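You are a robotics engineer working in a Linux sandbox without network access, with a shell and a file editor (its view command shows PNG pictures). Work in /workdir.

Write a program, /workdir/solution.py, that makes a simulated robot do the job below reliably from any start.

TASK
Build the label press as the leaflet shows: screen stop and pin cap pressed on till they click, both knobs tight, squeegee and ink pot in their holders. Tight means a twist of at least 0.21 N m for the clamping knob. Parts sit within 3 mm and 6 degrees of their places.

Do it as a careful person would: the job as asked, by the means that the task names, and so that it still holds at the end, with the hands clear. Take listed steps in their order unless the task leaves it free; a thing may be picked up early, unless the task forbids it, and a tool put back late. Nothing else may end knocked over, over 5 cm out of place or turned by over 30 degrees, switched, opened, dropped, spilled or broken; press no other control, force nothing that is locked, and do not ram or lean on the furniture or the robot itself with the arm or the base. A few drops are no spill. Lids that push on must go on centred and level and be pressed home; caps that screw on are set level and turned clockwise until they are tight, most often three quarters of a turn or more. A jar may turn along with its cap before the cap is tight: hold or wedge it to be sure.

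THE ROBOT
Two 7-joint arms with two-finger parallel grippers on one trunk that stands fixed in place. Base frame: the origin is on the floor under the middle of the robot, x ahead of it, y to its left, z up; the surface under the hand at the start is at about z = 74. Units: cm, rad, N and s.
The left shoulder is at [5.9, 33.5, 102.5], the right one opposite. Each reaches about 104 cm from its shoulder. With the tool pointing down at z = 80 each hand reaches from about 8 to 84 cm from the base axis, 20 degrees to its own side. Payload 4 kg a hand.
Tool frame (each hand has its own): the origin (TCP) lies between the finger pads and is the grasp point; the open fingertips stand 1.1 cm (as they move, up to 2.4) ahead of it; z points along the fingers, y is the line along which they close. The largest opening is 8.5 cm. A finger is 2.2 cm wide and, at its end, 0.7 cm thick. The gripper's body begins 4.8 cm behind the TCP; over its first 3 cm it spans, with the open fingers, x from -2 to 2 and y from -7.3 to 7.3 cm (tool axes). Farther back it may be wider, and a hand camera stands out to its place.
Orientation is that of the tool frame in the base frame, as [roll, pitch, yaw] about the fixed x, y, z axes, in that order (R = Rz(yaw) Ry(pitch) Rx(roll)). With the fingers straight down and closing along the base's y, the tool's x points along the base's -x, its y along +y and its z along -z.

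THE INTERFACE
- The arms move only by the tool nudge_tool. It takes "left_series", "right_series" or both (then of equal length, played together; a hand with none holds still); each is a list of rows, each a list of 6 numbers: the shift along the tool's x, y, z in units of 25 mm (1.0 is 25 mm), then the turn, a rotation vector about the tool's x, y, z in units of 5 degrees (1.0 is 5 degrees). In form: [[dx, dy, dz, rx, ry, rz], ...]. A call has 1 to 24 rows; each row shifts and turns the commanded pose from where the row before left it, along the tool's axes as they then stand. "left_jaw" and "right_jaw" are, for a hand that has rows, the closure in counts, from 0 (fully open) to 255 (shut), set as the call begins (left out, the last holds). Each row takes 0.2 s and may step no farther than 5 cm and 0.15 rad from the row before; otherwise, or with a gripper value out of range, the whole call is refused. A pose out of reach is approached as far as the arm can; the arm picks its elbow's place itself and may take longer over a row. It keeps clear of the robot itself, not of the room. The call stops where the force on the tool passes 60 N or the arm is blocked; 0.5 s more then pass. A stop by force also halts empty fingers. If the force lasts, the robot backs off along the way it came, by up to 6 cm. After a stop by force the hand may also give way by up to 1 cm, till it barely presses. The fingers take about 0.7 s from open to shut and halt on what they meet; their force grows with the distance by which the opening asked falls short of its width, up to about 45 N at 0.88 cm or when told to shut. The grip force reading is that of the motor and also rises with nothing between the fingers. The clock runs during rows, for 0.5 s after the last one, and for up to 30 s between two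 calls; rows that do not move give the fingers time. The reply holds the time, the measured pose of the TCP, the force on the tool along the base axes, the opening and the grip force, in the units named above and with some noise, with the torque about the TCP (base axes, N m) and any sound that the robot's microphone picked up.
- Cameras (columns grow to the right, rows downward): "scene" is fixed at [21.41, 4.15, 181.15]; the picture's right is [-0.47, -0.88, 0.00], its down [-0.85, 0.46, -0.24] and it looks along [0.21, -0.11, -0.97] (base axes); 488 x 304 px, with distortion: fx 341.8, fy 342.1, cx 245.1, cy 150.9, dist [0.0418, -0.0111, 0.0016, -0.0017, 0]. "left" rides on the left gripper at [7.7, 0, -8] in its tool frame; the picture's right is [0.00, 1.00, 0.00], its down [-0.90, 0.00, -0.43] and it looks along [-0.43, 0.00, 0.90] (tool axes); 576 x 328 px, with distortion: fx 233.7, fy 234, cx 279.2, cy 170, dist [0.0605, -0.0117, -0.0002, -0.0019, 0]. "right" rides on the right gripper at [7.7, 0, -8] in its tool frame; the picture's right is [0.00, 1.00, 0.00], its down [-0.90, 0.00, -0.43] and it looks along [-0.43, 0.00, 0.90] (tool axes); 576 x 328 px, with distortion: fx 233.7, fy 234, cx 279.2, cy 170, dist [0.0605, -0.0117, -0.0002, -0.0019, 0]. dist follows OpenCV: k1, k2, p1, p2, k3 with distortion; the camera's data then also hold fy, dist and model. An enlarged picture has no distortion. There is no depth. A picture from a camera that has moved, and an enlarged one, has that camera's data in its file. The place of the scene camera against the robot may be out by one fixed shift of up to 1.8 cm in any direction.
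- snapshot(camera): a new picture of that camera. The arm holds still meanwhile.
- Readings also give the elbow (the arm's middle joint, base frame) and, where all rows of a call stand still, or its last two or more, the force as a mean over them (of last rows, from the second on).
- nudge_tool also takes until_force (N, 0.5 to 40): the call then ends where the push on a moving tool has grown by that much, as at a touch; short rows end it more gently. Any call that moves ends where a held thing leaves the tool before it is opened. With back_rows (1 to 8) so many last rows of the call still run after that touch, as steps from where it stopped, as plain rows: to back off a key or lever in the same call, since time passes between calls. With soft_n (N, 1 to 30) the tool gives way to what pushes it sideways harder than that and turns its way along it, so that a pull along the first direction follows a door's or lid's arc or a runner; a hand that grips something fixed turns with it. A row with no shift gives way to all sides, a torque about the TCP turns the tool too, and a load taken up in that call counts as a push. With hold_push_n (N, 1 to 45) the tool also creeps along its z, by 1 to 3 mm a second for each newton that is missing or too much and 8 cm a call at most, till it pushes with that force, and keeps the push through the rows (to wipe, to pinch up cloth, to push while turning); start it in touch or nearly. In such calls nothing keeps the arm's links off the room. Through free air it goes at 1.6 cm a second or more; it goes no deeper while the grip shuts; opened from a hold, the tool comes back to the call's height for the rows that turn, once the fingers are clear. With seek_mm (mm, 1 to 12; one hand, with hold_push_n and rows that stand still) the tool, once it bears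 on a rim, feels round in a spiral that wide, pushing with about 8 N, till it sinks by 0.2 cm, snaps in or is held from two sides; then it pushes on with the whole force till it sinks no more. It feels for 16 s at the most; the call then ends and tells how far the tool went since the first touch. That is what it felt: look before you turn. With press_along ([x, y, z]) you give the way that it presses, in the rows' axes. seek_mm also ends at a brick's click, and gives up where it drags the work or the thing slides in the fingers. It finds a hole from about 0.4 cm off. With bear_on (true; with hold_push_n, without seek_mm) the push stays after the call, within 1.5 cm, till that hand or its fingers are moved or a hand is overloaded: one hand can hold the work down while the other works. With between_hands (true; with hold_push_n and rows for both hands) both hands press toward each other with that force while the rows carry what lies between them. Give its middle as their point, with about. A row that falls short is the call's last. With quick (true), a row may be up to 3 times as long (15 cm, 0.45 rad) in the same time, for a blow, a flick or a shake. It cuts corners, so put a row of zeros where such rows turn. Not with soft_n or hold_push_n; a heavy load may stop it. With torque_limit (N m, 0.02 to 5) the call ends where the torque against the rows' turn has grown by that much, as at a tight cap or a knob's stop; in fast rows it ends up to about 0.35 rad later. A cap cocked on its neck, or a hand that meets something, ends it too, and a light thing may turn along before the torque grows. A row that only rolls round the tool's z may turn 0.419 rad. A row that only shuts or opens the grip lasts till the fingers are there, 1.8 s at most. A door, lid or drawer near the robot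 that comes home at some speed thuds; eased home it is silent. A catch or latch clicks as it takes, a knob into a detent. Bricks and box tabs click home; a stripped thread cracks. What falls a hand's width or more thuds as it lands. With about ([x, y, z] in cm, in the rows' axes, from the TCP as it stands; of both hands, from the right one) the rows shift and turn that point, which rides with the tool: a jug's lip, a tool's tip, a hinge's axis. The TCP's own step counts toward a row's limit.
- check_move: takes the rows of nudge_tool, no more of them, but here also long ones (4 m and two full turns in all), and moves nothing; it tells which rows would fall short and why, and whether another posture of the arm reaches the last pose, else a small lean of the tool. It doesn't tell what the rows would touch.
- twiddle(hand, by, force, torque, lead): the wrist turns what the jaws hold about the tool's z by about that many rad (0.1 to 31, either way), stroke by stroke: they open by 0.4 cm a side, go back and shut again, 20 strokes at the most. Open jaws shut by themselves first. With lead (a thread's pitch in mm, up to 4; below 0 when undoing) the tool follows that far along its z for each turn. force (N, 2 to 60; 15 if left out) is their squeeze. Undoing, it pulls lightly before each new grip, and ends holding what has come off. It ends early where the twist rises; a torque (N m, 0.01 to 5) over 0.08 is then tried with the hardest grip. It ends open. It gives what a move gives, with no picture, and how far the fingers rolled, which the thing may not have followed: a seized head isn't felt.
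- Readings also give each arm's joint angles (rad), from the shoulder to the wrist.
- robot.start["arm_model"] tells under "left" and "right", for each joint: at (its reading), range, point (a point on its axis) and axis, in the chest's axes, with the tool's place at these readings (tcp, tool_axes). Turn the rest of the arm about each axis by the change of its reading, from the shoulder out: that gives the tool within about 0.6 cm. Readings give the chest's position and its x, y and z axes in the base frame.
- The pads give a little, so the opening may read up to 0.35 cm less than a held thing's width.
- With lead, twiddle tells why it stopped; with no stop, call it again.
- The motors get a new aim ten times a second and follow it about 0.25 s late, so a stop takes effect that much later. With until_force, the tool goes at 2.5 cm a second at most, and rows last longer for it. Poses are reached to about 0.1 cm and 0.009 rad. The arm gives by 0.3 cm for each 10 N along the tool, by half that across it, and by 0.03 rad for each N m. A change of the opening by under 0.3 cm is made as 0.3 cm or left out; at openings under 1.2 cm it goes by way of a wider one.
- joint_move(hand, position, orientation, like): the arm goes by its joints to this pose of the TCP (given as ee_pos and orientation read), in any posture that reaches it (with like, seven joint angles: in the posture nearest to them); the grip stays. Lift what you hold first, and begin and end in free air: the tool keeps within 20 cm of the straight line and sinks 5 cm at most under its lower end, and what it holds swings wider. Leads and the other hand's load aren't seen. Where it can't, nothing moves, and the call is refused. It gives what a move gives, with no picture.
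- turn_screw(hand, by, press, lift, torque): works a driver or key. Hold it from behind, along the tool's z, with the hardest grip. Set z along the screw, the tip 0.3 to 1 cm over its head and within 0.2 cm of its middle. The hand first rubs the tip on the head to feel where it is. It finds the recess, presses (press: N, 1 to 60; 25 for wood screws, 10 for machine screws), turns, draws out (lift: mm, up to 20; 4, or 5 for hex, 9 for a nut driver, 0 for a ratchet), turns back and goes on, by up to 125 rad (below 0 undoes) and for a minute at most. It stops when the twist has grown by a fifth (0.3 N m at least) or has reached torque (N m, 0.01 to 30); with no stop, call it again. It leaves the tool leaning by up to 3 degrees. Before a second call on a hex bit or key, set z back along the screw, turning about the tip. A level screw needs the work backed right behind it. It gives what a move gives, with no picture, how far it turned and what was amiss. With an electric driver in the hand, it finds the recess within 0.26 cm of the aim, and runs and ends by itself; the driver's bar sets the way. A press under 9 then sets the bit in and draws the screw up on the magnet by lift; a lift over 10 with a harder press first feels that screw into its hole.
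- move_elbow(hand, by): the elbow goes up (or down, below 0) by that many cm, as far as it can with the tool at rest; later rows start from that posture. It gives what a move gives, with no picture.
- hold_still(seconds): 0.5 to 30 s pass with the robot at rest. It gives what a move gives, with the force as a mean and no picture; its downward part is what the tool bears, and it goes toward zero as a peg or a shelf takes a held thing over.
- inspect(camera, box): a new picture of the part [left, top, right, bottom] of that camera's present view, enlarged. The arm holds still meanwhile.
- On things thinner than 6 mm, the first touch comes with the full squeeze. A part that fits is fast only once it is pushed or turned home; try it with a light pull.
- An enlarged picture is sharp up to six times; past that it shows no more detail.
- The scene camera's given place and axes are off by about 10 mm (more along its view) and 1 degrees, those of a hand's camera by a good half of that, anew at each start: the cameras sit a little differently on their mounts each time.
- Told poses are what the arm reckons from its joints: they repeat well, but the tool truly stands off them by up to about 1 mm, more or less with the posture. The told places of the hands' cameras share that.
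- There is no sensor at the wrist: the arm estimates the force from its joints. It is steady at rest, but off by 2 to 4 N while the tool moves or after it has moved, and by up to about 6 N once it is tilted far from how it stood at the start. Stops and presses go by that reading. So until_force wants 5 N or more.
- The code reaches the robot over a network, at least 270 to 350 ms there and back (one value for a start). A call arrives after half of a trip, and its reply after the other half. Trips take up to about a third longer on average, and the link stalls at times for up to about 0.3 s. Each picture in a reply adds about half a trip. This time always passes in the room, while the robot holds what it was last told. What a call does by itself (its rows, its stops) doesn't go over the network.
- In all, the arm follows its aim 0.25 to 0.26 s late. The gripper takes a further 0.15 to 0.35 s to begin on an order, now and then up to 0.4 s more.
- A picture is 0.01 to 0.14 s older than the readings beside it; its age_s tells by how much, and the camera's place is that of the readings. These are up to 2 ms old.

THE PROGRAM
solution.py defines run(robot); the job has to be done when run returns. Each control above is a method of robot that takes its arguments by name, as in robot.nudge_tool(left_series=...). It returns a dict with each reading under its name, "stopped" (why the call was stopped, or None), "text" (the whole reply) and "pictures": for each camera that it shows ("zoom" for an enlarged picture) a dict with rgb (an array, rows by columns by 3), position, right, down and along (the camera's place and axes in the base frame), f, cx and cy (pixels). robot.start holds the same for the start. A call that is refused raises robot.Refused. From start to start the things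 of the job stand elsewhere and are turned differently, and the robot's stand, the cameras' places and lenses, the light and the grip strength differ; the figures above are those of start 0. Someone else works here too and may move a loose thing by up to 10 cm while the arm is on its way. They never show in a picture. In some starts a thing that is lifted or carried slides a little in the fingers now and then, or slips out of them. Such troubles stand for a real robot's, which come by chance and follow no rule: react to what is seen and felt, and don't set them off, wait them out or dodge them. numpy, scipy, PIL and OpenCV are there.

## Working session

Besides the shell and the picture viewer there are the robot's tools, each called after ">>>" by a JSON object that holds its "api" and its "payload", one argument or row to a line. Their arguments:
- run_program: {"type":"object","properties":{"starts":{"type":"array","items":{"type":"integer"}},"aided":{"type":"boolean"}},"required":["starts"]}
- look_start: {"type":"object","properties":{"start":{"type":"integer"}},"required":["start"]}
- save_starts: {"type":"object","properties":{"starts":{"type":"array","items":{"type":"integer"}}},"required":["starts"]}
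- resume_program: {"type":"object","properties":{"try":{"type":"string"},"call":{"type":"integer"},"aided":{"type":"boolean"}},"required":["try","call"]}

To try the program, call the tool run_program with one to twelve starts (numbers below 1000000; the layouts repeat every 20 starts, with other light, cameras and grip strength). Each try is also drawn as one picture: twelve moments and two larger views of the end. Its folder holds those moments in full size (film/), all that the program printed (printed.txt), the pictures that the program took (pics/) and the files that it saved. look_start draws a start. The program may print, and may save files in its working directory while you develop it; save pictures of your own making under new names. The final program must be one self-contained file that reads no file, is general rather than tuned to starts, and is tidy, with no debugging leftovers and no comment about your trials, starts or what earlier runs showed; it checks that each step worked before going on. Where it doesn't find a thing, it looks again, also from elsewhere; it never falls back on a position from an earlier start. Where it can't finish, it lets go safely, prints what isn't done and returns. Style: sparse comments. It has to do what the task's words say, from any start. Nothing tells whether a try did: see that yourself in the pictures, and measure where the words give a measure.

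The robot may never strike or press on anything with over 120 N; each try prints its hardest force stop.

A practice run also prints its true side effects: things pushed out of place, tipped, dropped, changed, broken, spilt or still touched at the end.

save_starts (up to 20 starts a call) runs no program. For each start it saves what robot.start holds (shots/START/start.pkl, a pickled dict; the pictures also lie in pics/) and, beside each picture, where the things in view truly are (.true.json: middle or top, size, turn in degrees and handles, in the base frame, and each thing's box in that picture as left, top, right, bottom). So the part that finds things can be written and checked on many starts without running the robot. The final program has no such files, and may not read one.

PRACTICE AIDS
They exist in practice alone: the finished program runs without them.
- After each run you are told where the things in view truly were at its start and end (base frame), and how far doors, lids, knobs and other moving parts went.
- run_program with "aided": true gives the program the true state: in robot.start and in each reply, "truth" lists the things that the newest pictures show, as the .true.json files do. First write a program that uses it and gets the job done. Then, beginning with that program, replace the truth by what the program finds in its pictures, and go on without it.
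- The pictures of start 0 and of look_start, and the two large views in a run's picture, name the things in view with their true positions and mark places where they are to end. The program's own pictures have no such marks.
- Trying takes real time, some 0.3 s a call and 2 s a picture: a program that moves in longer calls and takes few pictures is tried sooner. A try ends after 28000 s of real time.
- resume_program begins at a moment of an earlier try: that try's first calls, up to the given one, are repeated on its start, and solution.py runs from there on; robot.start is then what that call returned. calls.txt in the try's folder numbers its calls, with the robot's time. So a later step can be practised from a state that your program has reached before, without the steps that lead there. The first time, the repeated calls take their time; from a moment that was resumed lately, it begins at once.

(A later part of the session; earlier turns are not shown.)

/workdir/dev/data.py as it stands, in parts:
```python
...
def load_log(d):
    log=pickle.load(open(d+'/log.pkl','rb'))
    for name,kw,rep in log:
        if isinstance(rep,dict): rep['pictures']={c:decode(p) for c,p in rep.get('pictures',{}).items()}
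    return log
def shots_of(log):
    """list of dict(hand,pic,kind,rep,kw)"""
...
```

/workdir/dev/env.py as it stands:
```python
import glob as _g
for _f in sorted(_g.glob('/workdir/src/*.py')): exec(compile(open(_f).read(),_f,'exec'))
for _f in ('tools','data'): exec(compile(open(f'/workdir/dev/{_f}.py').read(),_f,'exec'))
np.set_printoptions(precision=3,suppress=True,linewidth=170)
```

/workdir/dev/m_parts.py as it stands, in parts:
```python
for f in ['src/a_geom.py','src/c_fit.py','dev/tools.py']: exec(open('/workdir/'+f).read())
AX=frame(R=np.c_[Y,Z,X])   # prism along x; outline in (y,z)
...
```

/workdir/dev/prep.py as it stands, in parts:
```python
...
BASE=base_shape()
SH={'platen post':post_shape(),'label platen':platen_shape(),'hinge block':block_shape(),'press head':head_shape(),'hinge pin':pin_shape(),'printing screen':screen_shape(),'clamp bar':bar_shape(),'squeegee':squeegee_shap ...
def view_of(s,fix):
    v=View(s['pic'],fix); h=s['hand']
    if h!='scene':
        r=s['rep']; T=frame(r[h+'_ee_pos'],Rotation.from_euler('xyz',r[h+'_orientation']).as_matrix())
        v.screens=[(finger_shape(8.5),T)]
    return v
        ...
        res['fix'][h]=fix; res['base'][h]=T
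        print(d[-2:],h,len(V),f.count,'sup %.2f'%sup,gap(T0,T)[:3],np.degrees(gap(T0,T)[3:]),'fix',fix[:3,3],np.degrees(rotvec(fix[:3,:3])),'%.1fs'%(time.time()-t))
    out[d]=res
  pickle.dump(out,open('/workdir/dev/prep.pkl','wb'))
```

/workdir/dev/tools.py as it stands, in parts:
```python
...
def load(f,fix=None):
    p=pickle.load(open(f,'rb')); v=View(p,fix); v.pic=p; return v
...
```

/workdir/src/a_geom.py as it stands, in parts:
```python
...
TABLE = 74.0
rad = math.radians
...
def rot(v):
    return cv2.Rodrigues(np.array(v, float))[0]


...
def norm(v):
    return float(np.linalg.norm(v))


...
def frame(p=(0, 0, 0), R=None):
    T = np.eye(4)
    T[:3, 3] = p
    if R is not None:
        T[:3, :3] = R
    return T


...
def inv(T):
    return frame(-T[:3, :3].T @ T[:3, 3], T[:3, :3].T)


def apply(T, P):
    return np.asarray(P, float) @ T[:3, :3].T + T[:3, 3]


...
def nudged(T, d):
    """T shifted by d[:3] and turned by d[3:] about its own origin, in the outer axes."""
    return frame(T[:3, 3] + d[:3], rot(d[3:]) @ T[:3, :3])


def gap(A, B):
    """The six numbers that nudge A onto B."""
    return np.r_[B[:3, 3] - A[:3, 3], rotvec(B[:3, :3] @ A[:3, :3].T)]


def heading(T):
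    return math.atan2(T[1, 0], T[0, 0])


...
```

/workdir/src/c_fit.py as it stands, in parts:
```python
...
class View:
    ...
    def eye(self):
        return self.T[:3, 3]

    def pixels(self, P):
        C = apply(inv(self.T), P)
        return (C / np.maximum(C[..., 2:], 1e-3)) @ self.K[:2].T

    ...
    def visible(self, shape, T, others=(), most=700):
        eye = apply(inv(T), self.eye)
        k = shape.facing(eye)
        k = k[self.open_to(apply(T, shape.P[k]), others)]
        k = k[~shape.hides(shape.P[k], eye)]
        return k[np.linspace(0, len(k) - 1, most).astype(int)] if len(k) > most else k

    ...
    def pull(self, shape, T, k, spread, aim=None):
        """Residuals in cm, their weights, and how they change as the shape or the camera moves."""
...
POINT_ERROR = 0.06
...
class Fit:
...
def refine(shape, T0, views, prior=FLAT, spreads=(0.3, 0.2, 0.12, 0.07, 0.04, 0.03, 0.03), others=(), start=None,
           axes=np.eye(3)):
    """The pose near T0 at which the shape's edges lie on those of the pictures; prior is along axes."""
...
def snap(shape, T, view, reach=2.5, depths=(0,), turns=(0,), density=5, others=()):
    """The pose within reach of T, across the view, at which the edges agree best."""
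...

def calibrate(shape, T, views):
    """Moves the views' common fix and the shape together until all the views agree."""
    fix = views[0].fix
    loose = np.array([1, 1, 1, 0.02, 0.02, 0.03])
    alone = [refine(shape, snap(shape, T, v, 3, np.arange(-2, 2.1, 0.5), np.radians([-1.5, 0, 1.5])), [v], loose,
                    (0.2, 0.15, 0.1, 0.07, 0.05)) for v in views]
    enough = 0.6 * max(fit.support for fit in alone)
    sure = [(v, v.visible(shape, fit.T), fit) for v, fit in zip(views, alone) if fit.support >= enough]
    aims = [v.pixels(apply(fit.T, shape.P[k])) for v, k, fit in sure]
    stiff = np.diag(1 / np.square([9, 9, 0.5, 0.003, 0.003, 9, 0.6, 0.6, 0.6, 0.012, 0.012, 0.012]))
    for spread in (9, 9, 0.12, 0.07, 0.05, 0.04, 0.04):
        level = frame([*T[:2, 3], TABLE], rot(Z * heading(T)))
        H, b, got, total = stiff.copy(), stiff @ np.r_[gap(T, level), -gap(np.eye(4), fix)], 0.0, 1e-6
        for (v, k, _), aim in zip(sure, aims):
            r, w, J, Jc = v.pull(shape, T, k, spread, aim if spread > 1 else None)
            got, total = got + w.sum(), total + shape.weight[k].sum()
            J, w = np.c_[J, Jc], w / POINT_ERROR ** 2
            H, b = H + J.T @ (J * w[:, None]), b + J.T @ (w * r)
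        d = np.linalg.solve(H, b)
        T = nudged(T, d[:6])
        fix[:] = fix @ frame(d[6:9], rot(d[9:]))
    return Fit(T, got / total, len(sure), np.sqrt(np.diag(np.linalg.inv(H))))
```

View /workdir/view/a.png

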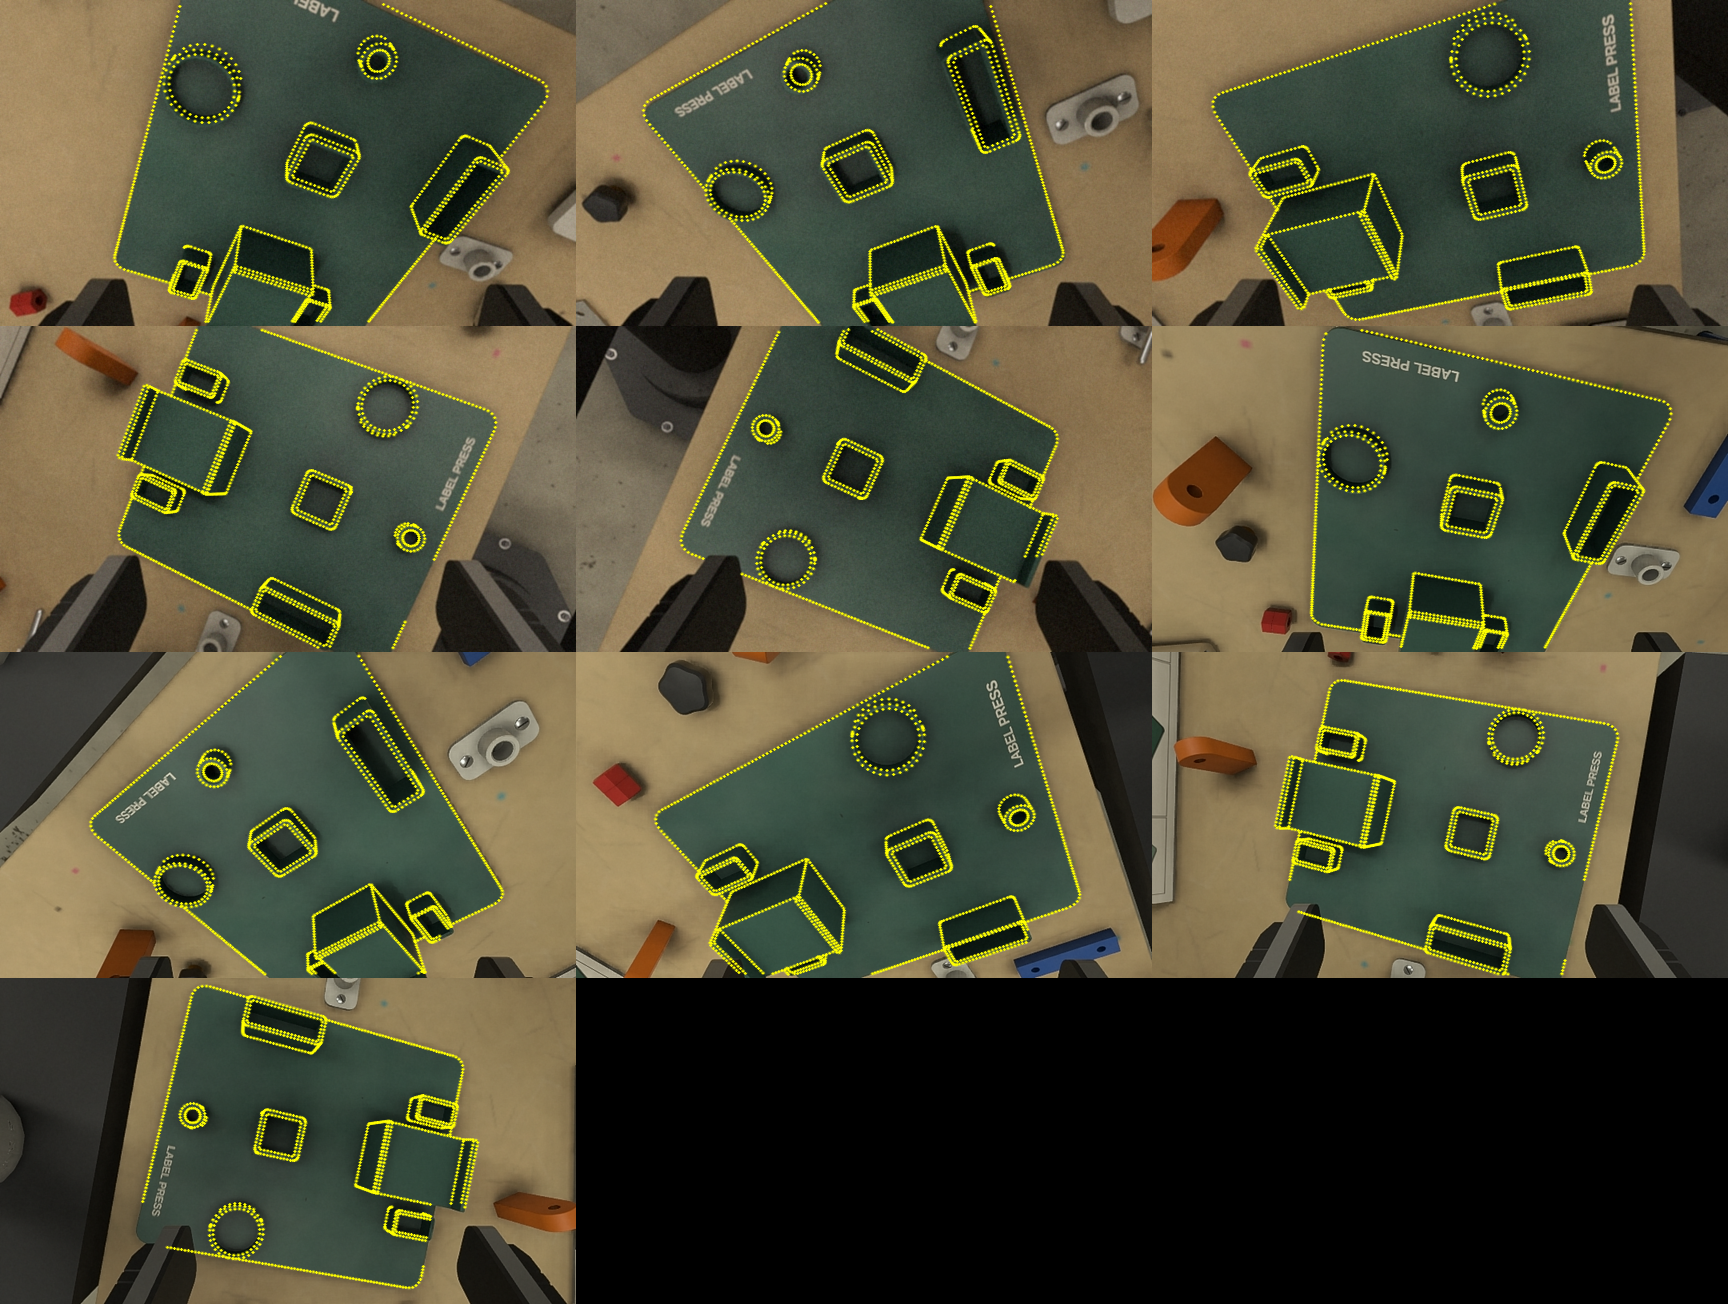

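```bash
cd /workdir && python3 - <<'EOF'
s=open('src/c_fit.py').read()
i=s.index('def calibrate')
s=s[:i]+'''def calibrate(shape, T, views):
    """Moves the views' common fix and the shape together until all the views agree."""
    fix = views[0].fix
    loose = np.array([1, 1, 1, 0.03, 0.03, 0.03])
    alone = [refine(shape, snap(shape, T, v, 3, np.arange(-2, 2.1, 0.5), np.radians([-1.5, 0, 1.5])), [v], loose,
                    np.geomspace(0.35, 0.05, 15)) for v in views]
    seen = [v.visible(shape, fit.T) for v, fit in zip(views, alone)]
    aims = [v.pixels(apply(fit.T, shape.P[k])) for v, k, fit in zip(views, seen, alone)]
    stiff = np.diag(1 / np.square([9, 9, 0.5, 0.003, 0.003, 9, 0.6, 0.6, 0.6, 0.012, 0.012, 0.012]))
    for spread in (9, 9, *np.geomspace(0.12, 0.04, 9)):
        level = frame([*T[:2, 3], TABLE], rot(Z * heading(T)))
        H, b, got, total = stiff.copy(), stiff @ np.r_[gap(T, level), -gap(np.eye(4), fix)], 0.0, 1e-6
        for v, k, aim, fit in zip(views, seen, aims, alone):
            if len(k) > 3:
                r, w, J, Jc = v.pull(shape, T, k, spread, aim if spread > 1 else None)
                got, total = got + w.sum(), total + shape.weight[k].sum()
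                J, w = np.c_[J, Jc], w / POINT_ERROR ** 2 * (fit.support ** 4 if spread > 1 else 1)
                H, b = H + J.T @ (J * w[:, None]), b + J.T @ (w * r)
        d = np.linalg.solve(H, b)
        T = nudged(T, d[:6])
        fix[:] = fix @ frame(d[6:9], rot(d[9:]))
    return Fit(T, got / total, total, np.sqrt(np.diag(np.linalg.inv(H))))
'''
open('src/c_fit.py','w').write(s)
s=open('dev/prep.py').read().replace("len(V),f.count,'sup","len(V),'sup")
s=s.replace("    out[d]=res\n","""    for i,s in enumerate(S):
        if s['kind']!='inspect' or s['kw']['box'][2]-s['kw']['box'][0]>295: continue
        h=s['hand']; v=view_of(s,res['fix'][h]); z=res['base'][h][2,3]
        cands=[t for t in s['rep']['truth'] if t['name'] in SH]
        if not cands: continue
        t=min(cands,key=lambda t:norm(v.pixels(np.array(t['centre']))-(288,163))); sh=SH[t['name']]
        R0={'screen stop':rot(Y*math.pi/2),'squeegee':rot(Y*math.pi/2)}.get(t['name'],np.eye(3))
        best=[]
        for q in range(4):
            R=rot(Z*rad(t['yaw']+90*q))@R0; T=frame(np.array(t['centre'])-R@sh.mid,R)
            T[2,3]+=z+(1.29 if t['name']=='hinge pin' else 0)-apply(T,sh.corners)[:,2].min()
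            f=refine(sh,T,[v]); best.append((f.support,q,f))
        sup,q,f=max(best,key=lambda b:b[0])
        res['parts'].append((t['name'],i,q,f.T,sup,apply(f.T,sh.mid)-t['centre'],[round(b[0],2) for b in best]))
    out[d]=res
""")
open('dev/prep.py','w').write(s)
EOF
python3 dev/prep.py | cut -c1-24 | paste - - - - -
cat > /tmp/t.py <<'EOF'
import pickle,numpy as np,collections
np.set_printoptions(precision=2,suppress=True,linewidth=170)
P=pickle.load(open('/workdir/dev/prep.pkl','rb'))
D=collections.defaultdict(list)
for d,r in P.items():
    for p in r['parts']: D[p[0]].append(p)
for n,ps in D.items():
    print(n,len(ps),'q',''.join(str(p[2]) for p in ps),'sup',np.sort([p[4] for p in ps])[[0,1,len(ps)//2,-1]],'err',np.abs([p[5] for p in ps]).max(0))
EOF
python3 /tmp/t.py
```

```text
20 left 6 sup 0.58 [ 0.0	20 right 6 sup 0.62 [ 0.	21 left 6 sup 0.57 [ 0.0	21 right 5 sup 0.63 [-0.	22 left 6 sup 0.57 [-0.0
22 right 5 sup 0.65 [-0.	23 left 6 sup 0.66 [-0.1	23 right 6 sup 0.55 [ 0.	24 left 6 sup 0.66 [ 0.0	24 right 5 sup 0.59 [-0.
25 left 5 sup 0.66 [-0.0	25 right 5 sup 0.64 [0.0	26 left 6 sup 0.67 [ 0.0	26 right 5 sup 0.73 [-0.	27 left 6 sup 0.65 [-0.0
27 right 5 sup 0.64 [ 0.	28 left 6 sup 0.71 [-0.0	28 right 5 sup 0.60 [ 0.	29 left 6 sup 0.55 [ 0.0	29 right 5 sup 0.66 [-0.
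32 left 6 sup 0.58 [-0.0	32 right 5 sup 0.62 [-0.	34 left 6 sup 0.56 [-0.0	34 right 5 sup 0.61 [ 0.	37 left 6 sup 0.62 [-0.0
37 right 5 sup 0.70 [ 0.				
label platen 13 q 0002002002002 sup [0.42 0.46 0.73 0.92] err [0.3  0.18 0.17]
hinge block 26 q 02000202202220222222220020 sup [0.42 0.46 0.66 0.81] err [0.21 0.2  0.17]
hinge pin 13 q 3333333333333 sup [0.26 0.27 0.36 0.48] err [0.12 0.19 0.16]
clamp bar 13 q 0200022000022 sup [0.41 0.44 0.6  0.83] err [0.31 0.27 0.11]
squeegee 13 q 0002222220020 sup [0.21 0.37 0.44 0.72] err [0.29 0.28 0.16]
white ink pot 13 q 1002011002301 sup [0.4  0.43 0.49 0.56] err [0.21 0.2  0.18]
screen stop 13 q 2222222222222 sup [0.29 0.35 0.49 0.69] err [0.16 0.13 0.11]
pin cap 13 q 2222000000022 sup [0.41 0.45 0.55 0.76] err [0.21 0.22 0.11]
clamping knob 26 q 33303333033003333233330230 sup [0.   0.31 0.5  0.85] err [0.22 0.27 0.07]
press head 13 q 0000000000000 sup [0.44 0.46 0.55 0.7 ] err [0.12 0.23 0.13]
printing screen 13 q 0000000000000 sup [0.49 0.61 0.77 0.91] err [0.17 0.21 0.14]
platen post 13 q 0001000100000 sup [0.   0.21 0.33 0.55] err [0.15 0.24 0.17]
```

```bash
cd /workdir && cat > /tmp/t.py <<'EOF'
__name__='x'
exec(open('/workdir/dev/prep.py').read())
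import collections
P=pickle.load(open('/workdir/dev/prep.pkl','rb'))
def render(v,shape,T):
    im=np.full((v.h,v.w),-1,np.int16); names=[]
    for planes,pts,paint in sorted(shape.solids,key=lambda s:-norm(apply(T,s[1].mean(0))-v.eye)):
        if paint not in names: names.append(paint)
        cv2.fillConvexPoly(im,cv2.convexHull(np.int32(v.pixels(apply(T,pts)))),names.index(paint))
    return im,names
def lc(rgb):
    L=np.log(cv2.GaussianBlur(rgb.astype(np.float32),(0,0),1.5)+6)
    return np.stack([L.mean(-1),L[...,0]-L[...,2],L[...,1]-(L[...,0]+L[...,2])/2],-1)
D=collections.defaultdict(list); tabs=[]
rng=np.random.default_rng(0)
for d,r in P.items():
    S=shots_of(load_log(d)); 
    for name,i,q,T,sup,_,_ in r['parts']+[('base',max(i for i,s in enumerate(S) if s['hand']==h),0,r['base'][h],1,0,0) for h in('left','right')]:
        if sup<.3: continue
        v=view_of(S[i],r['fix'][S[i]['hand']]); im,names=render(v,SH.get(name,BASE),T); C=lc(v.rgb)
        m=np.uint8(im>=0); ring=(cv2.dilate(m,np.ones((61,61)))>0)&(cv2.dilate(m,np.ones((25,25)))==0)&(C[...,0]>3.6)&(C[...,1]>.1)
        t=np.median(C[ring],0); tabs.append((d[-2:],S[i]['hand'],t))
        px=C[ring]; D['table'].append(np.c_[px[rng.integers(len(px),size=200)]-t,np.tile(t,(200,1))])
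        for k,p in enumerate(names):
            px=C[cv2.erode(np.uint8(im==k),np.ones((7,7)))>0]
            if len(px)>30: D[p+':'+name if p in('metal','white','black') else p].append(np.c_[px[rng.integers(len(px),size=200)]-t,np.tile(t,(200,1))])
for p,a in sorted(D.items()):
    a=np.vstack(a); q=np.percentile(a[:,:3],[5,50,95],axis=0).T
    ab=np.percentile(a[:,1:3]+a[:,4:6],[5,50,95],axis=0).T
    print('%-26s'%p,'L',q[0].round(2),'rb',q[1].round(2),'g',q[2].round(2),' abs rb',ab[0].round(2),'g',ab[1].round(2))
for key in sorted({t[:2] for t in tabs}):
    a=np.array([t[2] for t in tabs if t[:2]==key]); print(key,a.min(0).round(2),a.max(0).round(2))
pickle.dump(dict(D),open('/tmp/paints.pkl','wb'))
W=800; im=np.zeros((W,2*W,3),np.uint8); cols={'table':(200,200,200),'metal':(255,150,150),'white':(255,255,255),'black':(90,90,90),'orange':(0,140,255),'red':(0,0,255),'pink':(200,80,255),'blue':(255,60,0),'brass':(0,220,220),'wood':(40,90,150),'green':(0,255,0),'teal':(140,140,0)}
for p,a in sorted(D.items(),key=lambda x:x[0]=='table'):
    a=np.vstack(a); c=cols[p.split(':')[0]]
    im[np.clip((W/2-a[:,2]*250).astype(int),0,W-1),np.clip((W/2+a[:,1]*170).astype(int),0,W-1)]=c
    im[np.clip((W/4-a[:,0]*230).astype(int),0,W-1),W+np.clip((W/2+a[:,1]*170).astype(int),0,W-1)]=c
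cv2.imwrite('/workdir/view/a.png',im)
EOF
python3 /tmp/t.py
```

```text
black:clamping knob        L [-1.23 -0.83 -0.48] rb [-0.4  -0.36 -0.03] g [-0.07 -0.06 -0.  ]  abs rb [-0.05  0.07  0.37] g [-0.02  0.    0.06]
black:screen stop          L [-1.51 -1.18 -0.91] rb [-0.38 -0.34 -0.14] g [-0.07 -0.06 -0.02]  abs rb [-0.03  0.1   0.27] g [-0.02  0.01  0.05]
blue                       L [-1.04 -0.48 -0.32] rb [-1.45 -1.27 -0.3 ] g [-0.15 -0.13 -0.04]  abs rb [-1.11 -0.86  0.13] g [-0.09 -0.06  0.01]
green                      L [-0.52 -0.34 -0.04] rb [-0.57 -0.49  0.25] g [-0.01  0.53  0.64]  abs rb [-0.25  0.12  0.75] g [0.05 0.59 0.71]
metal:hinge pin            L [-0.21  0.11  0.46] rb [-0.42 -0.34 -0.21] g [-0.06 -0.05 -0.03]  abs rb [-0.05  0.08  0.27] g [-0.02  0.01  0.04]
metal:platen post          L [-1.02  0.12  0.79] rb [-0.39 -0.32  0.03] g [-0.06 -0.04  0.01]  abs rb [-0.    0.13  0.48] g [-0.    0.02  0.07]
metal:press head           L [-0.18  0.16  0.61] rb [-0.39 -0.32 -0.18] g [-0.06 -0.05 -0.03]  abs rb [-0.01  0.11  0.26] g [-0.01  0.02  0.05]
metal:printing screen      L [-0.06  0.27  0.56] rb [-0.43 -0.32 -0.28] g [-0.09 -0.05 -0.04]  abs rb [-0.    0.06  0.16] g [-0.01  0.01  0.04]
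metal:screen stop          L [-0.36 -0.13  0.62] rb [-0.41 -0.31 -0.04] g [-0.07 -0.05 -0.01]  abs rb [-0.02  0.12  0.39] g [-0.01  0.02  0.06]
orange                     L [-0.87 -0.45 -0.15] rb [0.58 0.93 1.25] g [-0.06  0.02  0.13]  abs rb [0.99 1.36 1.71] g [-0.01  0.08  0.19]
pink                       L [-0.42 -0.06  0.4 ] rb [-0.27 -0.05  0.02] g [-0.58 -0.43 -0.12]  abs rb [0.11 0.35 0.47] g [-0.52 -0.36 -0.06]
red                        L [-0.97 -0.61 -0.33] rb [0.46 0.78 1.  ] g [-0.56 -0.49 -0.32]  abs rb [0.82 1.21 1.46] g [-0.51 -0.43 -0.26]
table                      L [-0.27 -0.    0.11] rb [-0.03  0.    0.03] g [-0.01 -0.    0.01]  abs rb [0.3  0.42 0.52] g [0.04 0.06 0.09]
teal                       L [-1.25 -0.57 -0.3 ] rb [-0.64 -0.57 -0.5 ] g [0.04 0.1  0.17]  abs rb [-0.28 -0.15  0.02] g [0.1  0.16 0.24]
white:label platen         L [0.32 0.39 0.5 ] rb [-0.33 -0.32 -0.3 ] g [-0.05 -0.04 -0.04]  abs rb [-0.02  0.1   0.18] g [-0.01  0.01  0.04]
white:white ink pot        L [0.15 0.44 0.52] rb [-0.36 -0.34 -0.2 ] g [-0.05 -0.05 -0.03]  abs rb [-0.02  0.11  0.26] g [-0.01  0.01  0.04]
wood                       L [-0.42 -0.01  0.06] rb [-0.55  0.18  0.25] g [-0.01 -0.    0.62]  abs rb [-0.11  0.61  0.78] g [0.04 0.06 0.68]
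('20', 'left') [4.79 0.4  0.05] [5.01 0.44 0.06]
('20', 'right') [4.91 0.44 0.06] [5.15 0.47 0.07]
('21', 'left') [4.62 0.43 0.05] [4.8  0.46 0.06]
('21', 'right') [4.65 0.39 0.06] [4.86 0.42 0.07]
('22', 'left') [4.86 0.35 0.04] [5.08 0.39 0.06]
('22', 'right') [4.83 0.31 0.05] [5.02 0.37 0.05]
('23', 'left') [4.53 0.29 0.05] [5.07 0.32 0.06]
('23', 'right') [4.79 0.31 0.05] [5.   0.34 0.06]
('24', 'left') [4.59 0.32 0.09] [4.78 0.37 0.1 ]
('24', 'right') [4.62 0.48 0.07] [4.93 0.52 0.08]
('25', 'left') [4.71 0.49 0.08] [4.85 0.51 0.09]
('25', 'right') [4.58 0.44 0.09] [5.09 0.51 0.1 ]
('26', 'left') [4.91 0.62 0.04] [5.   0.63 0.04]
('26', 'right') [4.83 0.45 0.06] [5.18 0.52 0.08]
('27', 'left') [4.56 0.44 0.06] [4.86 0.49 0.07]
('27', 'right') [4.88 0.42 0.06] [5.05 0.45 0.07]
('28', 'left') [4.63 0.44 0.03] [4.86 0.49 0.04]
('28', 'right') [4.05 0.41 0.05] [4.57 0.46 0.06]
('29', 'left') [4.75 0.49 0.06] [4.96 0.53 0.07]
('29', 'right') [4.78 0.41 0.06] [5.03 0.44 0.07]
('32', 'left') [4.94 0.32 0.05] [5.2  0.36 0.06]
('32', 'right') [4.98 0.36 0.04] [5.25 0.39 0.05]
('34', 'left') [4.6  0.3  0.05] [4.82 0.32 0.06]
('34', 'right') [4.53 0.34 0.03] [5.   0.38 0.04]
('37', 'left') [4.72 0.4  0.05] [5.11 0.44 0.07]
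('37', 'right') [5.08 0.33 0.06] [5.25 0.35 0.07]
```

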